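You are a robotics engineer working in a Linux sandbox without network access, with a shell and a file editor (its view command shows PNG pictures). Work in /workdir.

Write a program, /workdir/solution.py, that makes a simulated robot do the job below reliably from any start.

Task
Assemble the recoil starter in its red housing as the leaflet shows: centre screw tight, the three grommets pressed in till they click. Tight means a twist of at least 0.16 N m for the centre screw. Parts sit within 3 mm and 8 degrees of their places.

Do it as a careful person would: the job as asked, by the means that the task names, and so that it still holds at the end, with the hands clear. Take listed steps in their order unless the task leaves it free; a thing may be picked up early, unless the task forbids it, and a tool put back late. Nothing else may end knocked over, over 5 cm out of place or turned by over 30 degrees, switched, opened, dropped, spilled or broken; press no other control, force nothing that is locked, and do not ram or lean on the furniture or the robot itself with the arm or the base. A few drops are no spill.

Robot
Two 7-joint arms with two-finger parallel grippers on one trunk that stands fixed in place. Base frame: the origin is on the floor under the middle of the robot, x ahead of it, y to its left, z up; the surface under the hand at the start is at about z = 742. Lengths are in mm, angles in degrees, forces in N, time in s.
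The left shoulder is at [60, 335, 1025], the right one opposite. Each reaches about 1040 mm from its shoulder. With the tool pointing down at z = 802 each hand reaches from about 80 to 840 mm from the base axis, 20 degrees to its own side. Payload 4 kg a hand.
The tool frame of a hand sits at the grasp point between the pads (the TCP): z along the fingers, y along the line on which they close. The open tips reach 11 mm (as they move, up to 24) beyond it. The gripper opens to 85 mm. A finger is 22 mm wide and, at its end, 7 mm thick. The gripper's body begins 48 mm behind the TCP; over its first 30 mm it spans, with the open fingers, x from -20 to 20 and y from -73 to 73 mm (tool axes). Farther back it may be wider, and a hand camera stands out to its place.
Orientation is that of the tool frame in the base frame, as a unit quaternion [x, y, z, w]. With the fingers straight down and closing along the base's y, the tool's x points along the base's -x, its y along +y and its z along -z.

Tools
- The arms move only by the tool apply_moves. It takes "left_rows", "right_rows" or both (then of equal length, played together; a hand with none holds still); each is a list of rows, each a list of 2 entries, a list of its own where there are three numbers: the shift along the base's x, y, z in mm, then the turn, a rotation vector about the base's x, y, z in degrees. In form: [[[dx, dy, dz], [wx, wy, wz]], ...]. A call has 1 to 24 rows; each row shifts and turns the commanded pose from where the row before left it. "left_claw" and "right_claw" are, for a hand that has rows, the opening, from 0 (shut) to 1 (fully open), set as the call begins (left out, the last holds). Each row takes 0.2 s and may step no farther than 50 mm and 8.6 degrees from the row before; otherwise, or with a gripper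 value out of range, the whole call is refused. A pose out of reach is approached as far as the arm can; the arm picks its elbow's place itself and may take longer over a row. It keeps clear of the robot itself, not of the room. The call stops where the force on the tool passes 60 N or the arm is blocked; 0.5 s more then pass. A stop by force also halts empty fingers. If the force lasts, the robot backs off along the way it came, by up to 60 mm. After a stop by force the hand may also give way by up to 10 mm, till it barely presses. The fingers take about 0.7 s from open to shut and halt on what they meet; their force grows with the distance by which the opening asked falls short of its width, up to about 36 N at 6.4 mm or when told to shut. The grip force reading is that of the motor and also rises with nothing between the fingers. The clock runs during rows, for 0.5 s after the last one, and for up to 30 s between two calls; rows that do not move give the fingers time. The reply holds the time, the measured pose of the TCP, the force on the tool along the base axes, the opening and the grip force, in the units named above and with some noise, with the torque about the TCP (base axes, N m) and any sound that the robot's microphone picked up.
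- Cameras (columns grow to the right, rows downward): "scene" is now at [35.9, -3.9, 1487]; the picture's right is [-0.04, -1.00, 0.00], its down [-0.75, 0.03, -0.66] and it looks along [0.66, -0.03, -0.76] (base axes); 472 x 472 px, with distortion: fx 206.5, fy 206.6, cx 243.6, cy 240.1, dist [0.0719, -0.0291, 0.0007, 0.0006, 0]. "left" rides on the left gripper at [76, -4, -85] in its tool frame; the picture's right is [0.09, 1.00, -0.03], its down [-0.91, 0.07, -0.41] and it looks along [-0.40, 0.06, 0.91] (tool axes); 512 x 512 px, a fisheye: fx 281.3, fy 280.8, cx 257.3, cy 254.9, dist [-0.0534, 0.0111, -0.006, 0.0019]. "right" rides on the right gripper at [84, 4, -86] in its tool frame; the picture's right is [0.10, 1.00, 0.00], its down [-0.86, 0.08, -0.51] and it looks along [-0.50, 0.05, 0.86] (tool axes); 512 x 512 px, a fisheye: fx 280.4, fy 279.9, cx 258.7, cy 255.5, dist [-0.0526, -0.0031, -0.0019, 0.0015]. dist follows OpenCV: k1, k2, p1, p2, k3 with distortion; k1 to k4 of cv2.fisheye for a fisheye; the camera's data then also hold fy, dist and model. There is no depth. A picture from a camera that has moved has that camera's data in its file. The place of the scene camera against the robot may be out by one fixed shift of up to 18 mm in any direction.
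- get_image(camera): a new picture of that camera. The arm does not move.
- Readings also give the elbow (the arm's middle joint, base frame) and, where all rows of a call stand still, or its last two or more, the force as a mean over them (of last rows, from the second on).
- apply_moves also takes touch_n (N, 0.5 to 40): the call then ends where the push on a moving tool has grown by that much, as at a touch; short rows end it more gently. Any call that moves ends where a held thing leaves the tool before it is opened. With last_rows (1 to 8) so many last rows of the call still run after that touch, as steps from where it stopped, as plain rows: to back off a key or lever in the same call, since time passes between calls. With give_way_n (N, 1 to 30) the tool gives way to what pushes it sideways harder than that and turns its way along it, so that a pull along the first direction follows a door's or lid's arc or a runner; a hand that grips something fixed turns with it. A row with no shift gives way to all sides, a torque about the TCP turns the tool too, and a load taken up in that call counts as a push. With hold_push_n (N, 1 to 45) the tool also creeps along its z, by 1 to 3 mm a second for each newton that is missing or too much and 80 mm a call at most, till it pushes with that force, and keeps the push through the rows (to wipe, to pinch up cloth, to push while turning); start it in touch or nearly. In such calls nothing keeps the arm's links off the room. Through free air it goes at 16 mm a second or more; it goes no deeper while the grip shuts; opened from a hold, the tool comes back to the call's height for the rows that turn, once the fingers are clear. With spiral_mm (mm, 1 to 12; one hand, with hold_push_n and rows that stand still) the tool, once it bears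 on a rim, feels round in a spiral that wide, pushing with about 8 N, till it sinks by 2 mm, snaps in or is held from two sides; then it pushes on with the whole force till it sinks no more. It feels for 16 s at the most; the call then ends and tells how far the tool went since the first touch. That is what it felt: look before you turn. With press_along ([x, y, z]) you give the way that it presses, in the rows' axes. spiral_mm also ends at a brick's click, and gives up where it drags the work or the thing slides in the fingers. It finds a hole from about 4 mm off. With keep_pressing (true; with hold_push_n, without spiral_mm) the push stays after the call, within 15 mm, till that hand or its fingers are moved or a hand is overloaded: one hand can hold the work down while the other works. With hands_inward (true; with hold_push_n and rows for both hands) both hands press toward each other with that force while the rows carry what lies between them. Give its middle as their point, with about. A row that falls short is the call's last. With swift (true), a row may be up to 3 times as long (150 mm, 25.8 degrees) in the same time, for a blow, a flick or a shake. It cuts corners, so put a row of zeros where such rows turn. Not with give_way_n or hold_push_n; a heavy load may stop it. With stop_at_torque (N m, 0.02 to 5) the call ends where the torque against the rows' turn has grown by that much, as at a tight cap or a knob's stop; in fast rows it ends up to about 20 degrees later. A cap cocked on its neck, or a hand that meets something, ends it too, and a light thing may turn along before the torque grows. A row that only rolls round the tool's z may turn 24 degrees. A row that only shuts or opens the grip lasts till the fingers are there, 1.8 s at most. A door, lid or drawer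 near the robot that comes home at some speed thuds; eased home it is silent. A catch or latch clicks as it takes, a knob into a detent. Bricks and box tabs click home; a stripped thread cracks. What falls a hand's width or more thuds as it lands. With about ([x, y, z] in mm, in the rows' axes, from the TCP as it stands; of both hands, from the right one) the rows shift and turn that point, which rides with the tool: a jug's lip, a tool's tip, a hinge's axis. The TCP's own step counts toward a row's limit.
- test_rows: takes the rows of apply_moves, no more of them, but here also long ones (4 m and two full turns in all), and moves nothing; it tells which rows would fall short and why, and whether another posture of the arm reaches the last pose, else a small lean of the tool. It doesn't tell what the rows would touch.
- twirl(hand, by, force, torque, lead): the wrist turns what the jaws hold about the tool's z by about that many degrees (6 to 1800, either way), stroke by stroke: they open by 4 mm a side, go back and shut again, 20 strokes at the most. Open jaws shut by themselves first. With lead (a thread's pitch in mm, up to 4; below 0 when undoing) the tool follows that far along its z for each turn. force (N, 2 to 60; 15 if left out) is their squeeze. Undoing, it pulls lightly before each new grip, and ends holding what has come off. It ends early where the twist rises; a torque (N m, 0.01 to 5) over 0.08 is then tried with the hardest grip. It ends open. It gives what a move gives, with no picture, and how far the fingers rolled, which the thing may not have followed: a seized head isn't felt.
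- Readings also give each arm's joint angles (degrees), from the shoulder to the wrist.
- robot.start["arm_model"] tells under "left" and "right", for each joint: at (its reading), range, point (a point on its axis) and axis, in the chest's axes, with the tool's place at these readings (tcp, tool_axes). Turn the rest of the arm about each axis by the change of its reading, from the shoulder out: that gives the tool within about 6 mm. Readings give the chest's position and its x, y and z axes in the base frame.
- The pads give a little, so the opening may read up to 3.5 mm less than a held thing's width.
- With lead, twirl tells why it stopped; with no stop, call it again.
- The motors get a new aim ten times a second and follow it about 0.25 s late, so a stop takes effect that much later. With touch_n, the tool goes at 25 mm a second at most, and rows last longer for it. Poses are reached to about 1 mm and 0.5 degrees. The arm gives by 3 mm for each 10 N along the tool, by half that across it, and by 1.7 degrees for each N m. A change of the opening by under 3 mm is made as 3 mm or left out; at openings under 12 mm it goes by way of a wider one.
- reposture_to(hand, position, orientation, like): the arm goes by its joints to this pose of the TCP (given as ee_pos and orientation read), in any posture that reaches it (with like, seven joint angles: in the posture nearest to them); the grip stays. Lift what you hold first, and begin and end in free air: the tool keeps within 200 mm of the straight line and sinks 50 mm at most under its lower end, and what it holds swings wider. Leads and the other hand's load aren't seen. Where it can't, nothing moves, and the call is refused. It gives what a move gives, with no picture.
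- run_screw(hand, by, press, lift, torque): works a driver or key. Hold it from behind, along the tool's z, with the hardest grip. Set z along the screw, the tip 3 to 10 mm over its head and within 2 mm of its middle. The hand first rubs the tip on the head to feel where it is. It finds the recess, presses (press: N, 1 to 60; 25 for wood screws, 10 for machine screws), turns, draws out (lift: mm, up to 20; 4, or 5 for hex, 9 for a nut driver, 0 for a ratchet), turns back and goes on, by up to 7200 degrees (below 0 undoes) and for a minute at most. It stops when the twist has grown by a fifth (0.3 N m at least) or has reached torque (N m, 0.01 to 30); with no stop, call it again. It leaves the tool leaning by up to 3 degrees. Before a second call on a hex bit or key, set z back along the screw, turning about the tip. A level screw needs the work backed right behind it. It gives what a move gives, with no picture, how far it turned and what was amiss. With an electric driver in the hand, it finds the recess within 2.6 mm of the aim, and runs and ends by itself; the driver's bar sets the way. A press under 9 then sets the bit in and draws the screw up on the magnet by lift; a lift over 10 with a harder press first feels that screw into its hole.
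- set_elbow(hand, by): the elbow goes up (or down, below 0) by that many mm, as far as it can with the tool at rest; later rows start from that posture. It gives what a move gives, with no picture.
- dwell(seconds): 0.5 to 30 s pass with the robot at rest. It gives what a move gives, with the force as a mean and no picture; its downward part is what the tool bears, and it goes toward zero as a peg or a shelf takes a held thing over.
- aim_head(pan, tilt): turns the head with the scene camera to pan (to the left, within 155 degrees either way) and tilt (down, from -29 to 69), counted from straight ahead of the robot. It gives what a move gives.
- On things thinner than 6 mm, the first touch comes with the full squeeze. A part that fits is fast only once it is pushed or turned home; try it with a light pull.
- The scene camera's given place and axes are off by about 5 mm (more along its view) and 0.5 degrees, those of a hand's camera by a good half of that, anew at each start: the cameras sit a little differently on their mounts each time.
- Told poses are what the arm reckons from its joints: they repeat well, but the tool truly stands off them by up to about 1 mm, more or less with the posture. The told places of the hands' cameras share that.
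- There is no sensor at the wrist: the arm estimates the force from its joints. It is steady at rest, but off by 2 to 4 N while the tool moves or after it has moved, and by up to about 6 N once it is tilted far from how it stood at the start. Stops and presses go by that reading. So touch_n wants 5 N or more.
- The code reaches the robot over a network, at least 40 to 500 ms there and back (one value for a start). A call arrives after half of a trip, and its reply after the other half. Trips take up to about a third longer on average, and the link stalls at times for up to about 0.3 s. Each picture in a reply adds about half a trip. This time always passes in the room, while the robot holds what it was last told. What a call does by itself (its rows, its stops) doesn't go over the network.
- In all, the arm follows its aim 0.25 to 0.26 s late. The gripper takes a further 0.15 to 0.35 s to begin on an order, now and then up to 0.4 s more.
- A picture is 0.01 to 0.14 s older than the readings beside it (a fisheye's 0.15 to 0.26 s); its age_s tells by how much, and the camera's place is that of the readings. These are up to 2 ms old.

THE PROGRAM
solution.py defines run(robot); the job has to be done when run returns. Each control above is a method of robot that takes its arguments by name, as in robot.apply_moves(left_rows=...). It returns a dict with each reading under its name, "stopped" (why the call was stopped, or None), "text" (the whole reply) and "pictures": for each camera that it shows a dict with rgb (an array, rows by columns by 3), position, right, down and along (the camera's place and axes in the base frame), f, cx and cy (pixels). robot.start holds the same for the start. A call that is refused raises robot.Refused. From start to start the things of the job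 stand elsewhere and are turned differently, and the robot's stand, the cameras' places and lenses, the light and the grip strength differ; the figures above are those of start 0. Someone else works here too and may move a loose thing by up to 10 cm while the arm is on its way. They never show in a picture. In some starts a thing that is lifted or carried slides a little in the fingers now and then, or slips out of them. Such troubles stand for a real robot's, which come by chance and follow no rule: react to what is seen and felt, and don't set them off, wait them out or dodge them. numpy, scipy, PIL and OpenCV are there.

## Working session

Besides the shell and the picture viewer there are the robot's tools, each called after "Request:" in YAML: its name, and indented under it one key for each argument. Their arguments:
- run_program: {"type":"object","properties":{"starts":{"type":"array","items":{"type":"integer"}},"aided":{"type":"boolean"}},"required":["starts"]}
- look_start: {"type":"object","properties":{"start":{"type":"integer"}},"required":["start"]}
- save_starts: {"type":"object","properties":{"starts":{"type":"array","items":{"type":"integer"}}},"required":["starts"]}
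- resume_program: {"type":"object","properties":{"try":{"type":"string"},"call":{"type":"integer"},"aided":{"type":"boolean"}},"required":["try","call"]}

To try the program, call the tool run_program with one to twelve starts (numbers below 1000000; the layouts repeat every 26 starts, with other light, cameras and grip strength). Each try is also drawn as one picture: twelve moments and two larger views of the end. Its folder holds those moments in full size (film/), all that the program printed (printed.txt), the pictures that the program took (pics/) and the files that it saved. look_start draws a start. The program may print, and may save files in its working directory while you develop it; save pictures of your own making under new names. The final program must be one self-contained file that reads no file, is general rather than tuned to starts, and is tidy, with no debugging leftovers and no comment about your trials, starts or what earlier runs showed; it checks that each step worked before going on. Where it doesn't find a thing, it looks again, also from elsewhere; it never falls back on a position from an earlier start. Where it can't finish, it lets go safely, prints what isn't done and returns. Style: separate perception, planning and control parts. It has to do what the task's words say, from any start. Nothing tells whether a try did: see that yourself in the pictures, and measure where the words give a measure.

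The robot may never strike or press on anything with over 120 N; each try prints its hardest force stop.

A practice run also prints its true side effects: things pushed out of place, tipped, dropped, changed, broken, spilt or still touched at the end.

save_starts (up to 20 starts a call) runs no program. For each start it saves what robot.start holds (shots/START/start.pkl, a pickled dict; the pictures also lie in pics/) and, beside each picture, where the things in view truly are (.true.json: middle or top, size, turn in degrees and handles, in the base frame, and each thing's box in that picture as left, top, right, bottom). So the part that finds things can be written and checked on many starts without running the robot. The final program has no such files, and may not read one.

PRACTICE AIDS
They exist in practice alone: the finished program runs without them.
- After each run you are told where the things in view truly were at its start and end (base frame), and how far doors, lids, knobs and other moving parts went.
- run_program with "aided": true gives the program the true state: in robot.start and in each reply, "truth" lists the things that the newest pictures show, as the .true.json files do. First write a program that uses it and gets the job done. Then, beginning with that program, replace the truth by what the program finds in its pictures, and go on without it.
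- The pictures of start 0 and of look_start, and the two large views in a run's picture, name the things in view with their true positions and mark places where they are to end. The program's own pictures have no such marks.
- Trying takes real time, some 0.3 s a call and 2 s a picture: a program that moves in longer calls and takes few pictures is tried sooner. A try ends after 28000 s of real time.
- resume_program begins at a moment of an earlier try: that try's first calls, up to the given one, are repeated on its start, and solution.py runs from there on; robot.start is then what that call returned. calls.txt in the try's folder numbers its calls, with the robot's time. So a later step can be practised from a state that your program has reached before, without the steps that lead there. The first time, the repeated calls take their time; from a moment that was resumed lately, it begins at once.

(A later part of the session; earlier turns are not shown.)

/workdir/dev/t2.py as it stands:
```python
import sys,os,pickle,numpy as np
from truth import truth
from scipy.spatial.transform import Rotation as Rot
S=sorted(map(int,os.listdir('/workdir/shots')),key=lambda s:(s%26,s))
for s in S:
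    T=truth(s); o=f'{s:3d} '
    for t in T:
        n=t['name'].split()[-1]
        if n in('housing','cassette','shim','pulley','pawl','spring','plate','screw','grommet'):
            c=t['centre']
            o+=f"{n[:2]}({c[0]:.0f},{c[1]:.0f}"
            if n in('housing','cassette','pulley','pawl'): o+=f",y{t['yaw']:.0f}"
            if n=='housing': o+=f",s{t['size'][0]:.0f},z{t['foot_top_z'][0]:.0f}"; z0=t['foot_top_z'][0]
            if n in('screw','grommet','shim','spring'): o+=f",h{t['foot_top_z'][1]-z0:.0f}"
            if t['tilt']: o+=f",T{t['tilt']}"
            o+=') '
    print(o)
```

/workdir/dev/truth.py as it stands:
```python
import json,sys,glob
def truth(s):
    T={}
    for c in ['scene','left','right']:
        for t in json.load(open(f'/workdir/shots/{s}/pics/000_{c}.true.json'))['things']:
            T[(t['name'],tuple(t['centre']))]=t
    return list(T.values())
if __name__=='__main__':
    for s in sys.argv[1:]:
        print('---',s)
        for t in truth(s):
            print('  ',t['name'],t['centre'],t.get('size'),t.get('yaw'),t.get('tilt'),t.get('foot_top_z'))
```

```bash
cd /workdir && ls && ls runs | tail -20 && wc -l src/*.py && cat mk.sh final.sh && cat /tmp/t2.py
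```

```text
__pycache__
dev
final.sh
mk.sh
pics
py
runs
shots
solution.py
src
start0
045_start56
045_start79
046_start59
047_start13
047_start14
047_start15
047_start16
049_start13
050_start17
050_start18
050_start19
050_start20
051_start19
052_start19
053_start21
053_start22
053_start23
053_start24
053_start25
053_start46
   377 src/10_geometry.py
   314 src/20_vision.py
   442 src/25_scene.py
   527 src/30_planning.py
   205 src/40_control.py
   575 src/50_task.py
  2440 total
#!/bin/bash
# usage: mk.sh [extra files]  -> joins the sources into solution.py
cat /workdir/src/*.py "$@" > /workdir/solution.py; cat /workdir/src/*.py > /workdir/dev/core.py
#!/bin/bash
cat /workdir/src/*.py | grep -v '#D$' > /workdir/solution.py; python -m py_compile /workdir/solution.py; wc -l /workdir/solution.py
from off import *
import core; core.print=lambda *a:None
run=sys.argv[1]
sc,V,log,marks=survey_scene(run); print(marks)
for s in STACK: sc.enter(s)
a,b,n=map(int,sys.argv[2:5]); k=int(sys.argv[5])
ks=[i for i in V if i>=marks[7][1]]; sel=[i for i in ks if a<=i<=b]; ims=[]; H={}
for i in ks:
    if i>b: break
    v=V[i]
    if norm(v.eye-sc.housing.position)<260 and v.sees(sc.housing.point(30*Z)[None],[])[0] or 1:
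        if sc.follow_housing([v]): H[i]=sc.housing
sel=[i for i in sel if i in H]
for j in np.unique(np.linspace(0,len(sel)-1,n).round()):
    i=sel[int(j)]; v=V[i]; P=H[i].point((22*k,6*k,39))
    ims.append(draw(v,[] if len(sys.argv)<7 else [b for b in sc.contents(H[i]) if b.shape is PAWL],others=sc.contents(H[i]),crop=(P,int(28*280/norm(P-v.eye))),size=300,label=f'{i}{v.side[0]} {H[i].yaw:.0f}'))
save('/tmp/a.png',ims,5)
```

```bash
cd /workdir && cat src/50_task.py
```

```text
# =============================================================================
# Control: the job
# =============================================================================

ATTEMPTS = 10
# Under this push, the housing's friction on the bench holds about twice the twist that the screw needs.
DRIVING_PUSH = 23.0
PARKED_JOINTS = (-40, 16, -42, 103, 12, 67, 158)
SURVEY = (((550, 300), (650, 200), (570, 80)), ((570, 0), (670, -100), (570, -180)))
PECKS = ((0, 0), (0, 0), (1, 0), (-1, 0), (0, 0.9), (0, -0.9), *product((0.8, -0.8), repeat=2), (2, 0), (-2, 0))
SURVEY_SHIFTS = ((0, 0), (-60, -40), (40, 50))


class Job:
    def __init__(self, robot):
        self.arms = [Arm(robot, "left"), Arm(robot, "right")]
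        self.arm = None
        self.scene = Scene()
        self.last_seen = None
        self.grasp = self.gripped = None
        self.housing_home = self.driver_home = None
        self.failures = 0

    # ---- Looking ----

    @property
    def clear_height(self):
        return self.scene.floor + (240 if self.arm and self.arm.load and self.arm.load.shape is DRIVER else 82)

    def park(self, arm):
        aside = pose((420, 380 * arm.reach.sense, 1000), attitude(15 * arm.reach.sense))
        arm.travel(aside, self.clear_height + 40, None if arm.load else FULL_OPENING)
        arm.take_posture(aside, PARKED_JOINTS)

    def use(self, arm):
        """Readies an arm for work, with the other one out of its way."""
        if arm is not self.arm:
            self.park(next(other for other in self.arms if other is not arm))
            self.arm = arm
        if arm.tangled:
            self.park(arm)
        return arm

    def use_nearest(self, point):
        change = self.arm is None or not self.arm.load and point[1] * self.arm.reach.sense < -90
        return self.use(self.arms[int(point[1] < 0)] if change else self.arm)

    def look_down(self, point, height, opening=FULL_OPENING):
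        """A view with the camera about over the point and the hand this high above the bench."""
        arm = self.arm
        target = pose((min(point[0] + 50, 730), point[1], self.scene.floor + height), attitude(0))
        arm.travel(raised(target, self.clear_height), self.clear_height + 20, None if arm.load else opening)
        return arm.look()

    def look_round(self, point, height, count=2, width=1.0):
        """Views of the point from its left, its right and its front."""
        self.use_nearest(point)
        offsets = width * height * np.array([(0.1, 0.36, 0), (0.1, -0.36, 0), (-0.43, 0, 0)])
        return [self.look_down(point + offset, height) for offset in offsets[:count]]

    def study(self, near, opening=None):
        """Two close views of the spot under a pose, ending at that pose."""
        arm, high = self.arm, raised(near, self.clear_height)
        arm.travel(second_viewpoint(arm.reach, high), self.clear_height, opening)
        first = arm.look()
        arm.travel(near, self.clear_height)
        return [first, arm.look()]

    def survey(self):
        """Finds the housing, the tray and the things that lie as they were laid out."""
        scene, views, shift = self.scene, [], SURVEY_SHIFTS[self.failures % len(SURVEY_SHIFTS)]
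        for arm, spots in zip(self.arms, SURVEY):
            self.park(self.use(arm))
            views += [self.look_down(np.add(spot, shift), 173, opening) for spot, opening in zip(spots, (55, 70, 85))]
            arm.calibrate(views[-3:])
        if not (scene.find_housing(views) and scene.find_tray(views[3:])):
            scene.housing = None
            raise Trouble("the housing and the tray were not found")
        for shape in (PULLEY, CASSETTE, PLATE):
            scene.find_laid_out(views[:3], shape, scene.housing.position + 180 * Y, 330)
        close = [self.look_down(scene.tray.point(along * Y), 115) for along in (-60, 0, 60)]
        for shape in (*[GROMMET] * 3, PAWL, PAWL, SHIM, SPRING, SCREW):
            scene.find_laid_out(close, shape, scene.tray.position, 130)
        scene.find_driver(views[1:5], scene.housing.position, 280)
        scene.record, scene.surveyed, self.housing_home = views + close, list(scene.loose), scene.housing.position

    def search(self, shape, spot, pitch):
        """Looks for a thing round one spot.  Tells whether it is there."""
        scene = self.scene
        views = self.look_round(spot + 12 * self.failures * bearing(110 * self.failures), 0.77 * pitch, 3)
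        if shape is DRIVER:
            return scene.find_driver(views, spot, 280)
        return any(scene.confirm(self.look_round(stray.middle, 0.65 * pitch, 3, 2), stray)
                   for stray in scene.strays(views, shape, spot, 0.85 * pitch))

    def find(self, shape):
        """The loose things of this shape.  If one is missing, looks for it, outward from where it was last seen."""
        scene, large = self.scene, shape in (DRIVER, PULLEY, CASSETTE, PLATE)
        home, pitch = (scene.housing.position + 150 * Y, 210) if large else (scene.tray.position, 150)
        needed = max(1, [step.shape for step in (STACK + MOUNTS)[len(scene.seated):]].count(shape))

        def search_layout():
            if shape is not DRIVER:
                scene.find_laid_out(self.look_round(home, 0.8 * pitch, 3), shape, home, 330 if large else 130)

        if len(scene.parts(shape)) < needed and self.last_seen is None:
            search_layout()
        if len(scene.parts(shape)) < needed:
            start = home if self.last_seen is None else self.last_seen
            spots = [start + pitch * np.array([x, y, 0]) for x, y in product((0, -0.8, 0.8), (0, -1, 1, 2))]
            spots = sorted((spot for spot in spots if scene.covers(spot, 15)), key=lambda spot: norm(spot - start))
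            for spot in spots[:1] if scene.parts(shape) else spots:
                if self.search(shape, spot, pitch):
                    break
        if not scene.parts(shape):
            search_layout()
        if not scene.parts(shape):
            scene.doubted.clear()
            raise Lost(f"the {shape.name} was not found")
        return scene.parts(shape)

    def follow_part(self, views, part):
        self.last_seen = part.middle
        strictness = (0.65 if part.shape is DRIVER else 0.85) - 0.06 * min(self.failures, 4)
        seen = self.scene.follow_part(views, part, strictness)
        if seen is None:
            self.scene.doubted.append(part)
            raise Trouble(f"the {part.shape.name} is no longer where it was")
        return seen

    def follow_housing(self, views):
        """Tells whether the views show the housing about where it was.  If not, finds it anew."""
        scene = self.scene
        if scene.follow_housing(views):
            return True
        for shift in (0 * X, -80 * X, 90 * Y, -90 * Y):
            if scene.find_housing(self.look_round(scene.housing.position + shift, 190)):
                return False
        raise Trouble("the housing was not found")

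    # ---- Fitting the parts ----

    def approach(self, step, detour_cost):
        """Chooses a part and an arm, goes over the part, and plans the grasp by a close look."""
        def plan(arm, part):
            return plan_fitting(arm.reach, self.scene, part, step, detour_cost)

        def choose(parts):
            options = [(arm, part, plan(arm, part)) for part in parts for arm in self.arms]
            return min(options, key=lambda o: o[2].cost - o[0].reach.sense * o[1].position[1] / 100)

        arm, part, grasp = choose(self.find(step.shape))
        if (grasp.pick is None or self.failures > 2) and self.make_room(part):
            arm, part, grasp = choose([part])
        self.last_seen = part.middle
        if grasp.pick is not None:
            self.use(arm)
            part = self.follow_part(self.study(shifted(righted(grasp.pick, 20), 25 * Z), grasp.opening + 25), part)
            grasp = plan(arm, part)
        if grasp.pick is None:
            self.scene.loose.remove(part)
            self.scene.doubted.append(part)
            raise Trouble(f"the {step.shape.name} cannot be gripped as it lies")
        print('  grasp', arm.side, round(grasp.cost, 1), *[np.round(np.hstack(arm.reach.split(t))[[0, 1, 3]]) for t in (grasp.pick, grasp.place) if t is not None], part.local(transform(grasp.pick, Z * tip_reach(grasp.width))), round(grasp.opening - grasp.width), grasp.detour)  #D
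        return part, grasp

    def drag(self, grasp, height):
        """Slides a thing along with shut fingertips on its top.  They come there at this height."""
        arm = self.arm
        arm.travel(shifted(grasp.pick, 15 * Z), height, 0)
        arm.settle(shifted(grasp.pick, 6 * Z), 0.6)
        if arm.lower(grasp.pick[2, 3] - 9):
            arm.press(grasp.push)
            arm.move(arm.reach.leaned(shifted(arm.aim, grasp.shove)), step=3, rest=1)
        arm.lift_off(20)

    def make_room(self, part):
        """Draws the housing away, if the part lies close beside it.  Tells whether it did."""
        scene = self.scene
        grasp = plan_room(self.use_nearest(scene.housing.position).reach, scene, part, self.housing_home)
        if grasp:
            print('  make room', grasp.shove)  #D
            self.drag(grasp, self.clear_height)
            scene.housing = scene.housing.moved(grasp.shove)
            self.follow_housing(self.look_round(scene.housing.position, 130))
        return grasp is not None

    def grip(self, part, grasp):
        """From just over the part: shuts the fingers on it and lifts it."""
        arm, self.grasp = self.arm, grasp
        pick, hover = arm.reach.leaned(grasp.pick), 24 if part.shape is DRIVER else 14
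        self.scene.loose.remove(part)
        self.scene.doubted.append(part)
        self.scene.failed_picks.append(grasp.pick)
        arm.travel(shifted(pick, (hover + 7) * Z), self.scene.floor + 45, grasp.opening)
        arm.settle(shifted(pick, hover * Z), 0.5)
        touched = arm.lower(pick[2, 3] - (5 if grasp.push else 0))
        print('  down', touched, tips(arm.tool) - tips(pick))  #D
        if touched and arm.tool[2, 3] > pick[2, 3] + 2.5:
            raise Trouble(f"the fingers met something over the {part.shape.name}")
        if grasp.push:
            arm.press(grasp.push)
        arm.wait(6, 0)
        view = arm.look()
        print('  width', round(arm.width - grasp.width, 1))  #D
        if abs(arm.width - grasp.width + 0.5) > (4.5 if part.shape is DRIVER and grasp.width > 20 else 3):
            raise Trouble(f"the fingers missed the {part.shape.name}")
        self.scene.doubted, self.scene.failed_picks = [], []
        centred = part.carried(inv(view.tool)).moved(-Y * transform(inv(view.tool), tips(pick))[1])
        self.gripped = arm.load = in_fingers([view], centred, centred)
        aside = way_out(part, self.scene.loose)
        if aside.any():
            print('  aside', aside)  #D
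            arm.lift_off(1.2)
            arm.move(shifted(arm.aim, aside), step=2, rest=1)
        arm.lift_off(20)

    def check_load(self, views):
        """Updates the held thing's pose in the fingers."""
        arm = self.arm
        if arm.width < max(self.grasp.width - 6, 2):
            raise Dropped(f"the {arm.load.shape.name} slipped out of the fingers")
        arm.load = in_fingers(views, self.gripped, arm.load)
        print('  load', arm.load.position - self.gripped.position, turn_vector(arm.load.frame @ inv(self.gripped.frame)), round(arm.load.support, 2), arm.width)  #D
        for view in views:
            view.held = [arm.load.carried(view.tool)]

    def insert(self, step):
        arm, scene, lead, slack = self.arm, self.scene, step.lead * self.scene.housing.scale, self.grasp.slack

        def placing():
            return placing_pose(arm.reach, arm.load, scene.seat(step), self.grasp.place, lead)

        for count, peck in enumerate(PECKS):
            views = self.study(shifted(placing(), (lead + 10) * Z))
            self.check_load(views)
            if arm.tangled or not self.follow_housing(views):
                self.use(arm)
                continue
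            if step.base is PULLEY:
                scene.follow_pulley(views)
            place = placing()
            aside = turn(Z * arm.reach.split(place)[1]) @ (*peck, 0)
            arm.settle(shifted(place, aside + (lead + 3) * Z), 0.3)
            arm.lower(place[2, 3] - 1.5, step=1.5)
            print('  insert', tips(arm.tool) - tips(place), round(arm.push), 'call', len(arm.robot.log) - 1)  #D
            if arm.tool[2, 3] - place[2, 3] < min(slack + 1.2 + 0.25 * count, max(slack + 1.5, 3.2)):
                return
            arm.lift_off(10)
        raise Trouble(f"the {step.shape.name} does not go in")

    def straighten_pulley(self, step):
        """Turns the pulley back by the held pawl, if fitting the pawl has turned it."""
        arm, scene = self.arm, self.scene
        arm.lift_off(0.8)
        for _ in range(4):
            lag = scene.lag(arm.held, step)
            print('  lag', round(lag, 1))  #D
            if abs(lag) < 2.5:
                break
            arm.move(turned(arm.aim, -np.clip(lag, -10, 10) * Z, scene.housing.position), step=1, rest=2)
        scene.turn_pulley(scene.lag(arm.held, step))

    def in_place(self, step):
        """Tells whether views from above show the part of this step in its seat."""
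        views = self.look_round(self.scene.seat(step).position, 110)
        return self.follow_housing(views) and self.scene.sits(views, step)

    def inspect(self, step):
        """Backs away from the part of this step, and tells whether it is seen in its seat."""
        arm = self.arm
        arm.rise(30, rest=2)
        views = [arm.look()]
        arm.travel(second_viewpoint(arm.reach, raised(arm.aim, self.clear_height)), self.clear_height, FULL_OPENING)
        views.append(arm.look())
        return self.follow_housing(views) and self.scene.sits(views, step) or self.in_place(step)

    def fit_part(self, step):
        seat = self.scene.seat(step).position
        if self.last_seen is None or norm((self.last_seen - seat)[:2]) > 15 or not self.in_place(step):
            self.bring(step)
        self.scene.enter(step)

    def bring(self, step):
        for detour_cost in (35, 40, 45, 50, 55, 60, 70, 100, np.inf):
            part, grasp = self.approach(step, detour_cost)
            if not grasp.width:
                self.scene.loose.remove(part)
                self.drag(grasp, self.scene.floor + 45)
                self.last_seen = part.middle + grasp.shove
                continue
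            self.grip(part, grasp)
            if not grasp.detour:
                break
            self.put_down(grasp.place, self.clear_height, grasp.shove)
        for arm in self.arms:
            arm.sounds.clear()
        self.insert(step)
        if step.base is PULLEY:
            self.straighten_pulley(step)
        self.arm.release(self.grasp.opening)
        self.last_seen = self.scene.seat(step).position
        if not self.inspect(step):
            raise Trouble(f"the {step.shape.name} does not sit in its place")

    # ---- The screw ----

    def housing_turn(self):
        """How far the housing has turned clockwise since it was last seen."""
        before = self.scene.housing.yaw
        if not self.scene.follow_housing([self.arm.look()]):
            raise Trouble("the housing has moved")
        return wrap(before - self.scene.housing.yaw, 120)

    def turn_housing(self, heading):
        """Takes the push off the held screw, so that the housing turns easily, and turns it back to the heading."""
        arm = self.arm
        arm.lift_off(0)
        arm.move(turned(arm.aim, Z * np.clip(wrap(heading - self.scene.housing.yaw), 0, 45), arm.point), rest=2)
        print('  turned back', self.housing_turn(), arm.push)  #D

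    def run_down(self):
        """Runs the screw down with the fingers, stroke by stroke, till it takes the housing along."""
        scene = self.scene

        def on_flange(arm, height):
            point = scene.housing.point(FLANGE_HOME * Z) + height * Z
            yaw = azimuth(point - arm.reach.shoulder) + (195 if arm.side == "left" else 5)
            return arm.reach.leaned(pose(point + 24 * Z, attitude(yaw)))

        def drawback(arm):
            return round(angle_between(-Z, on_flange(arm, 7)[:3, 2])), arm is not self.arm

        arm = self.use(min(self.arms, key=drawback))
        heights, opening, heading = [8.0], 10 * scene.housing.scale + HEAD_PLAY, scene.housing.yaw
        for _ in range(22):
            arm.travel(on_flange(arm, heights[-1] + 12), 0 if len(heights) > 1 else self.clear_height, opening)
            if not self.follow_housing([arm.look()]):
                raise Trouble("the housing has moved")
            arm.settle(on_flange(arm, heights[-1] + 6), 0.8)
            home = on_flange(arm, 0)[2, 3]
            if not arm.lower(home - 4, step=1.5):
                raise Trouble("the fingers do not meet the screw")
            heights.append(arm.tool[2, 3] - home)
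            spot = arm.press(9)
            arm.wait(5, 0)
            print('  stroke', round(heights[-1], 1), arm.width, round(arm.push))  #D
            seated = len(heights) > 6 and max(heights[-5:]) < 1.5 and heights[-5] - heights[-1] < 0.6
            for angle in () if arm.width < 7 else [100] * 2 if heights[-1] > 1.8 else [33] * 6:
                arm.bear(9, spot, angle)
                if angle < 60 and self.housing_turn() > 4:
                    self.turn_housing(heading + 5)
                    seated = True
                    break
            arm.release(opening)
            arm.lift_off(10)
            if seated:
                return
        raise Trouble("the screw does not run down")

    def take_driver(self, driver, slant, most_roll, hold=BY_HANDLE):
        arm = self.use(self.arms[0])
        pick = driver_grip(arm.reach, driver, slant, most_roll, hold)
        if pick is not None:
            above = shifted(pick, 45 * Z)
            arm.travel(shifted(above, (-80, 0, 40)), self.clear_height + 20, BY_HANDLE.opening)
            views = [arm.look()]
            arm.travel(above, self.clear_height)
            driver = self.follow_part([*views, arm.look()], driver)
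            pick = driver_grip(arm.reach, driver, slant, most_roll + 4, hold)
        if pick is None:
            raise Trouble("the screwdriver is out of reach")
        print('  driver grip', *arm.reach.split(pick), round(arm.reach.spare(pick)), round(driver.scale, 3), hold.along)  #D
        self.grip(driver, Grasp(0, pick, pick, hold.width * driver.scale, hold.opening))
        self.driver_home = self.driver_home or driver

    def shift_driver(self, driver, target):
        """Takes the screwdriver from above, where the arm reaches farthest, and lays it at the target."""
        reach = self.arms[0].reach
        holds = sorted((BY_HANDLE, BY_SHAFT), key=lambda hold: -hold.room(self.scene, driver))
        for hold, slant in product(holds, (82, -82)):
            place = driver_grip(reach, target, slant, 32, hold)
            if place is not None and driver_grip(reach, driver, slant, 28, hold) is not None:
                self.take_driver(driver, slant, 28, hold)
                return self.put_down(place, 0 if lies_near(driver, target, 50, 35) else self.scene.floor + 110)
        raise Trouble("the screwdriver is out of reach")

    def find_driver(self):
        """Looks for the screwdriver afresh, beginning where it was last seen."""
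        for driver in self.scene.parts(DRIVER):
            self.scene.loose.remove(driver)
            self.last_seen = driver.middle
        return self.find(DRIVER)[0]

    def fetch_driver(self):
        if self.failures:
            self.follow_housing(self.look_round(self.scene.housing.position, 130))
        driver, home = self.find_driver(), self.driver_home
        astray = home and not lies_near(driver, home, 60, 35)
        handy = handy_place(self.arms[0].reach, self.scene, home if astray else driver)
        if handy is None:
            raise Trouble("there is no room to take up the screwdriver")
        if handy.apart(driver) > 0.1:
            print('  shift driver', handy.middle - driver.middle, round(angle_between(handy.axis, driver.axis)))  #D
            self.shift_driver(driver, handy)
            driver = self.find_driver()
        self.take_driver(driver, DRIVER_SLANT, 16)

    def set_tip(self, peck):
        """Stands the screwdriver in the screw's recess, at the beginning of a stroke.  Gives the stroke's length."""
        arm, scene, views = self.arm, self.scene, []
        head = scene.housing.point((FLANGE_HOME + 4) * Z)
        first, last = driving_sweep(arm.reach, arm.load, head)
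        for yaw in (first - 70, first):
            upright = views or arm.held.tilt < 15
            arm.travel(driving_pose(arm.load, head + 25 * Z, yaw), 0 if upright else self.clear_height)
            views.append(arm.look())
        self.check_load(views)
        if arm.load.support < 0.44 - 0.04 * self.failures:
            raise Trouble("the screwdriver has slid in the fingers")
        if not self.follow_housing(views):
            return 0
        head = scene.housing.point((FLANGE_HOME + 4) * Z)
        arm.settle(driving_pose(arm.load, head + turn(Z * first) @ (*peck, 4), first), 0.4)
        touched = arm.lower(arm.tool[2, 3] - 14, step=1.5)
        print('  tip', touched, arm.point - head, round(first), round(last), 'call', len(arm.robot.log) - 1)  #D
        return first - last if touched else 0

    def tighten(self):
        """Turns the screw with the screwdriver till the housing, pressed on the bench, turns along."""
        self.fetch_driver()
        arm = self.arm
        for peck in PECKS[:6]:
            sweep = self.set_tip(np.multiply(peck, 2))
            if not sweep:
                continue
            spot, following = arm.press(DRIVING_PUSH), 0
            for _ in range(int(sweep / 8)):
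                if arm.wrist_play < 10 or following == 2:
                    break
                arm.bear(DRIVING_PUSH, spot, 8)
                following = following + 1 if self.housing_turn() > 4 and arm.push > 0.7 * DRIVING_PUSH else 0
                print('  drive', arm.point - spot, round(arm.push), arm.sounds)  #D
            arm.lift_off(25)
            if following == 2:
                return
        raise Trouble("the screw does not come tight")

    def return_driver(self):
        """Lays the screwdriver down, and sees to it that it lies about as it did at first."""
        if self.arm.load:
            self.put_down(self.grasp.pick, self.clear_height)
        for _ in range(3):
            driver, home = self.find_driver(), self.driver_home
            print('  driver off', driver.middle - home.middle, angle_between(driver.axis, home.axis))  #D
            if lies_near(driver, home, 32, 22):
                return
            self.shift_driver(driver, home)
        raise Trouble("the screwdriver does not stay in its place")

    # ---- The grommets ----

    def press_grommet(self, step):
        """Presses a grommet home with shut fingers, while the other hand keeps the housing from tipping."""
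        scene = self.scene
        presser, holder = self.arms[::1 if scene.seat(step).position[1] > scene.housing.position[1] else -1]

        def poses():
            return pressing_poses(presser.reach, holder.reach, scene.housing, scene.seat(step))

        def clicked():
            return any(arm.heard("snap", "click") for arm in self.arms)

        if clicked():
            return
        self.use(presser)
        if not self.follow_housing([self.look_down(scene.housing.position + side * Y, 120) for side in (40, -40)]):
            raise Trouble("the housing has moved")
        try:
            for arm, tool in zip((presser, holder), poses()):
                arm.travel(shifted(tool, 14 * Z), self.clear_height, 0)
                arm.settle(shifted(tool, 7 * Z), 1.0)
                print('  over', arm.side, np.round(np.hstack(arm.reach.split(tool))), arm.point - tips(tool))  #D
            if not all(arm.lower(arm.tool[2, 3] - 12, step=1.5) for arm in (holder, presser)):
                raise Trouble("the housing has moved")
            holder.press(8)
            spot = presser.press(10)
            for _ in range(14):
                print('  press', presser.point - tips(poses()[0]), presser.force.round(), presser.reply[holder.side + '_contact_force'], extra(presser.reply))  #D
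                if clicked() or presser.push > 48:
                    break
                presser.bear(52, spot)
        finally:
            for arm in (presser, holder):
                arm.lift_off(25)
            self.park(holder)
        if not clicked():
            raise Trouble("the grommet has not clicked")

    # ---- Putting it together ----

    def put_down(self, tool, height, shove=None):
        """Lays the held thing down with the tool at this pose.  A shove then pushes it on with one finger."""
        arm = self.arm
        arm.travel(shifted(tool, 12 * Z), height)
        if shove is not None:
            arm.settle(arm.reach.leaned(shifted(tool, 5 * Z)), 0.8)
        arm.lower(tool[2, 3] - (1 if shove is None else 0))
        self.last_seen = arm.held.middle
        if shove is None:
            arm.release(self.grasp.opening)
        else:
            arm.release(arm.width + 14)
            arm.move(shifted(arm.aim, shove), step=2, rest=2)
        arm.rise(45)

    def empty_hand(self):
        """Lays down what the hand still holds, where it was taken from."""
        arm = self.arm
        if arm.load and arm.width > 3:
            arm.wait()
            if arm.width > 3:
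                self.put_down(self.grasp.pick, self.clear_height)

    def let_go(self):
        arm = self.arm
        if arm.load:
            self.last_seen = arm.held.middle
        arm.release(arm.width + 7)
        arm.lift_off(30)
        if self.failures > 1:
            self.park(arm)

    def succeeds(self, name, action, *arguments):
        """Tries an action once.  Pictures that leave nothing to work with count as trouble, too."""
        try:
            action(*arguments)
        except (Trouble, ValueError, IndexError) as trouble:
            print(f"Trying to {name}: {trouble}.")
            if not isinstance(trouble, Trouble): import traceback; print('  BUG', traceback.format_exc())  #D
            self.failures += 4 if isinstance(trouble, Lost) else 1
            return False
        return True

    def attempt(self, name, action, *arguments):
        """Tries an action till it works.  Tells whether it did."""
        self.last_seen, self.failures = None, 0
        while self.failures < ATTEMPTS:
            print('==', name, len(self.arms[0].robot.log) - 1)  #D
            if self.succeeds(name, action, *arguments):
                return True
            self.succeeds("empty the hand", self.empty_hand)
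            self.succeeds("let go", self.let_go)
        return False

    def run(self):
        tasks = [("find the parts", self.survey),
                 *((f"fit the {step.shape.name}", self.fit_part, step) for step in STACK),
                 ("run the screw down", self.run_down),
                 ("tighten the screw", self.tighten),
                 ("put the screwdriver back", self.return_driver)]
        for number, step in enumerate(MOUNTS, 1):
            tasks += [(f"fit grommet {number}", self.fit_part, step),
                      (f"press grommet {number} in", self.press_grommet, step)]
        while tasks and self.attempt(*tasks[0]):
            tasks.pop(0)
        final_views(self)  #D
        for arm in self.arms:
            self.succeeds(f"park the {arm.side} arm", self.park, arm)
        print("Not done: " + ", ".join(task[0] for task in tasks) + "." if tasks else "The starter is assembled.")


def run(robot):
    Job(robot).run()
```

```bash
cd /workdir && cat runs/053_start24/dbg.txt | cut -c1-160 | sed -n 1,400p | grep -n -E "==|Trying|lag|turned back|drive|tip|stroke|insert" | head -150; ls runs/053_start24; cat dev/top.py
```

```text
1:== find the parts 0
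15:  driver fits 0.53 0.5 0.4
16:  see driver [778.  -29.6 753.8] 86 95 0.5
17:== fit the spring cassette 22
26:  insert [ 0.6 -0.2 -0.1] 6 call 46
29:== fit the shim 51
38:  insert [ 0.5  0.  23.3] -1 call 78
42:  insert [ 0.4 -0.2 -0.6] 6 call 88
45:== fit the rope pulley 93
54:  insert [ 0.8 -0.5 -0. ] 6 call 116
57:== fit the pawl 121
67:  insert [0.9 0.1 2.3] 9 call 153
68:  lag 2.8
69:  lag 0.1
72:== fit the pawl 160
82:  insert [0.9 0.8 0.5] 8 call 185
83:  lag 0.5
86:== fit the friction spring 191
95:  insert [0.4 0.4 1.1] 7 call 221
98:== fit the friction plate 226
107:  insert [ 0.4 -0.1  0.1] 8 call 258
110:== fit the centre screw 263
119:  insert [ 0.3 -0.1 -0.9] 2 call 288
122:== run the screw down 293
124:  stroke 5.0 9.7 7
126:  stroke 4.2 10.1 9
128:  stroke 3.9 9.7 7
130:  stroke 3.2 10.1 8
132:  stroke 2.6 10.1 7
134:  stroke 2.3 9.7 7
136:  stroke 1.6 10.1 8
144:  stroke 1.2 9.7 7
152:  stroke 0.7 10.1 7
160:  stroke 0.2 10.1 7
164:  turned back -11.823755861005537 4.0
165:== tighten the screw 484
166:  driver fits 0.63 0.61 -4.1
167:  see driver [779.6 -28.3 753.3] 86 96 0.61
168:  see driver [777.4 -30.1 753.4] 86 95 0.72
169:  driver grip [-48.   -9.5   0. ] 90.55823299738728 61 0.95 160
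174:  tip True [ 0.5  0.5 -1.6] 49 -51 call 522
176:  drive [ 2.1  0.1 -0.2] 20 []
178:  drive [ 3.   0.1 -0.3] 20 []
180:  drive [ 3.3 -0.5 -0.2] 21 []
182:  drive [ 3.4 -1.  -0.1] 21 []
184:  drive [ 3.4 -1.5  0.3] 21 []
186:  drive [ 3.1 -2.1 -0.1] 21 []
188:  drive [ 1.4 -2.5 -1.2] 20 []
190:  drive [ 0.8 -2.5 -1.4] 20 []
192:  drive [-0.1 -2.5 -1.2] 22 []
194:  drive [-0.6 -2.2 -0.9] 21 []
196:  drive [-1.3 -1.4 -1.2] 25 []
198:  drive [-1.7 -0.8 -1.2] 25 []
201:  tip True [-0.8 -0.1  7.1] 49 -51 call 566
203:  drive [ 2.7 -0.9 -0. ] 19 []
205:  drive [ 2.9 -1.4 -0.3] 21 []
207:  drive [ 3.5 -1.2 -0.2] 21 []
209:  drive [ 2.7 -2.2 -0.1] 19 []
211:  drive [ 2.7 -2.5 -0.1] 21 []
213:Trying to tighten the screw: the housing has moved.
214:== tighten the screw 595
217:  driver fits 0.67 0.67 -3.5
218:  see driver [782.5 -29.3 752.9] 86 95 0.67
219:  see driver [780.7 -29.5 753.1] 86 94 0.7
220:  driver grip [-48.1  -9.3   0. ] 90.27941988776067 56 0.954 160
225:  tip True [-0.6 -0.3  5.8] 54 -51 call 640
227:  drive [ 2.7 -0.5 -2.2] 18 []
229:  drive [ 5.5 -1.7 -2.1] 18 []
231:  drive [ 5.3 -2.6 -2.1] 19 []
233:  drive [ 2.9 -4.5 -2.4] 21 []
234:== put the screwdriver back 658
235:  driver fits 0.61 0.38 6.9
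236:  see driver [782.1 -30.1 752.8] 86 92 0.61
237:  driver off [ 4.2  0.2 -0.1] 0.4250217464746252
238:== fit grommet 1 670
251:  insert [ 0.4 -0.2 -0.3] 6 call 705
254:== press grommet 1 in 710
266:== fit grommet 2 742
275:  insert [0.2 0.4 0.1] 7 call 769
278:== press grommet 2 in 774
288:== fit grommet 3 803
297:  insert [ 0.4  0.6 -0.3] 6 call 828
300:== press grommet 3 in 833
calls.txt
dbg.txt
film
film.png
log.pkl
pics
printed.txt
solution.py
# top.py RUN x,y,z half size cols a:b:n ... : crops round a point, by call number, from a debug log
from off import *
run=sys.argv[1]; P=np.array(eval(sys.argv[2]),float); half,size,cols=map(int,sys.argv[3:6])
log=pickle.load(open(f'/workdir/runs/{run}/log.pkl','rb')); F={}; last=log[0][2]
for i,(n,kw,r) in enumerate(log):
    if 'left_ee_pos' in r: last=r
    if n=='get_image': F[i]=(r['pictures'][kw['camera']],last,kw['camera'])
ids=[]
for a in sys.argv[6:]:
    if ':' in a:
        lo,hi,n=map(int,a.split(':')); ks=sorted(k for k in F if lo<=k<=hi); ids+=[ks[int(j)] for j in np.unique(np.linspace(0,len(ks)-1,n).round())]
    else: ids.append(int(a))
ims=[]
for i in ids:
    v=mkview(*F[i]); ims.append(draw(v,[],crop=(P,int(np.clip(half*280/norm(P-v.eye),10,256))),size=size,label=f'{i}{v.side[0]}'))
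save('/tmp/a.png',ims,cols)
```

```bash
cd /workdir && sed -n 160,320p runs/053_start24/dbg.txt | cut -c1-170 | sed -n 1,80p; ./py /tmp/t2.py 053_start24 289 870 20 1 | tail -1 | cut -c1-200; cp /tmp/a.png /tmp/a1.png;  ./py /tmp/t2.py 053_start24 289 870 20 -1 | tail -1 | cut -c1-100
```

```text
  stroke 0.2 10.1 7
  housing [0.5 0.1 0. ] -1.0 0.8
  housing [-2.1  1.5 -0. ] -5.4 0.81
  housing [-1.8 -0.1  0. ] 11.8 0.8
  turned back -11.823755861005537 4.0
== tighten the screw 484
  driver fits 0.63 0.61 -4.1
  see driver [779.6 -28.3 753.3] 86 96 0.61
  see driver [777.4 -30.1 753.4] 86 95 0.72
  driver grip [-48.   -9.5   0. ] 90.55823299738728 61 0.95 160
  down False [-0.1 -0.4  0.2]
  width 1.1
  load [-0.  -0.1  0.1] [ 0.1  0.1 -0. ] 0.61 32.0
  housing [-0.  -2.8 -0.4] 0.1 0.74
  tip True [ 0.5  0.5 -1.6] 49 -51 call 522
  housing [ 0.5 -0.5 -0. ] 0.3 0.74
  drive [ 2.1  0.1 -0.2] 20 []
  housing [ 0.2 -0.1 -0. ] 0.0 0.77
  drive [ 3.   0.1 -0.3] 20 []
  housing [-0.1  0.1  0. ] -0.0 0.74
  drive [ 3.3 -0.5 -0.2] 21 []
  housing [-0.1  0.   0. ] -0.1 0.74
  drive [ 3.4 -1.  -0.1] 21 []
  housing [ 0.1 -0.1  0. ] -0.2 0.76
  drive [ 3.4 -1.5  0.3] 21 []
  housing [-0.2 -0.1  0. ] -0.1 0.76
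  drive [ 3.1 -2.1 -0.1] 21 []
  housing [-0.2  0.   0. ] 0.1 0.75
  drive [ 1.4 -2.5 -1.2] 20 []
  housing [-0.4  0.2  0. ] -0.1 0.75
  drive [ 0.8 -2.5 -1.4] 20 []
  housing [ 0.2  0.  -0. ] -0.1 0.74
  drive [-0.1 -2.5 -1.2] 22 []
  housing [-0.2 -0.   0. ] -0.2 0.74
  drive [-0.6 -2.2 -0.9] 21 []
  housing [0.  0.2 0. ] -0.4 0.76
  drive [-1.3 -1.4 -1.2] 25 []
  housing [ 0.1  0.4 -0. ] -1.5 0.75
  drive [-1.7 -0.8 -1.2] 25 []
  load [-3.6  1.2  2.9] [-0.4 -1.6  0.3] 0.56 31.7
  housing [-3.5  5.7 -6.8] -1.0 0.55
  tip True [-0.8 -0.1  7.1] 49 -51 call 566
  housing [-0.8  2.8  0. ] 0.1 0.58
  drive [ 2.7 -0.9 -0. ] 19 []
  housing [ 3.3 -2.8  0. ] 0.5 0.51
  drive [ 2.9 -1.4 -0.3] 21 []
  housing [ 0.4 -0.3  0. ] -0.2 0.48
  drive [ 3.5 -1.2 -0.2] 21 []
  housing [-1.6 -1.7  0. ] -0.9 0.55
  drive [ 2.7 -2.2 -0.1] 19 []
  housing [2.2 0.4 0. ] 1.1 0.46
  drive [ 2.7 -2.5 -0.1] 21 []
  housing [-1.  -1.2  0. ] 0.3 0.44
Trying to tighten the screw: the housing has moved.
== tighten the screw 595
  housing [-5.1  4.1  1.8] 0.0 0.39
  find housing [656.5   6.4 749. ] 0.932 0.81
  driver fits 0.67 0.67 -3.5
  see driver [782.5 -29.3 752.9] 86 95 0.67
  see driver [780.7 -29.5 753.1] 86 94 0.7
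  driver grip [-48.1  -9.3   0. ] 90.27941988776067 56 0.954 160
  down False [0.4 0.1 0.6]
  width 1.0
  load [-0.3 -0.2  0.2] [ 0.1 -0.1 -0. ] 0.58 32.0
  housing [ 3.   0.8 -6.8] -0.8 0.56
  tip True [-0.6 -0.3  5.8] 54 -51 call 640
  housing [1.  2.5 0. ] 2.8 0.56
  drive [ 2.7 -0.5 -2.2] 18 []
  housing [ 2.3 -1.8 -0. ] -2.7 0.5
  drive [ 5.5 -1.7 -2.1] 18 []
  housing [ 3.2 -3.   0. ] -4.1 0.49
  drive [ 5.3 -2.6 -2.1] 19 []
  housing [-1.1 -1.6 -0. ] -6.0 0.55
  drive [ 2.9 -4.5 -2.4] 21 []
== put the screwdriver back 658
  driver fits 0.61 0.38 6.9
  see driver [782.1 -30.1 752.8] 86 92 0.61
  driver off [ 4.2  0.2 -0.1] 0.4250217464746252
== fit grommet 1 670
  see rommet [ 517.3 -198.1  758.4] 3 1 0.64
[('find the parts', 0), ('fit the spring cassette', 22), ('fit the shim', 51), ('fit the rope pulley', 93), ('fit the pawl', 121), ('fit the pawl', 160), ('fit the friction spring', 191), ('fit the fr
[('find the parts', 0), ('fit the spring cassette', 22), ('fit the shim', 51), ('fit the rope pulley
```

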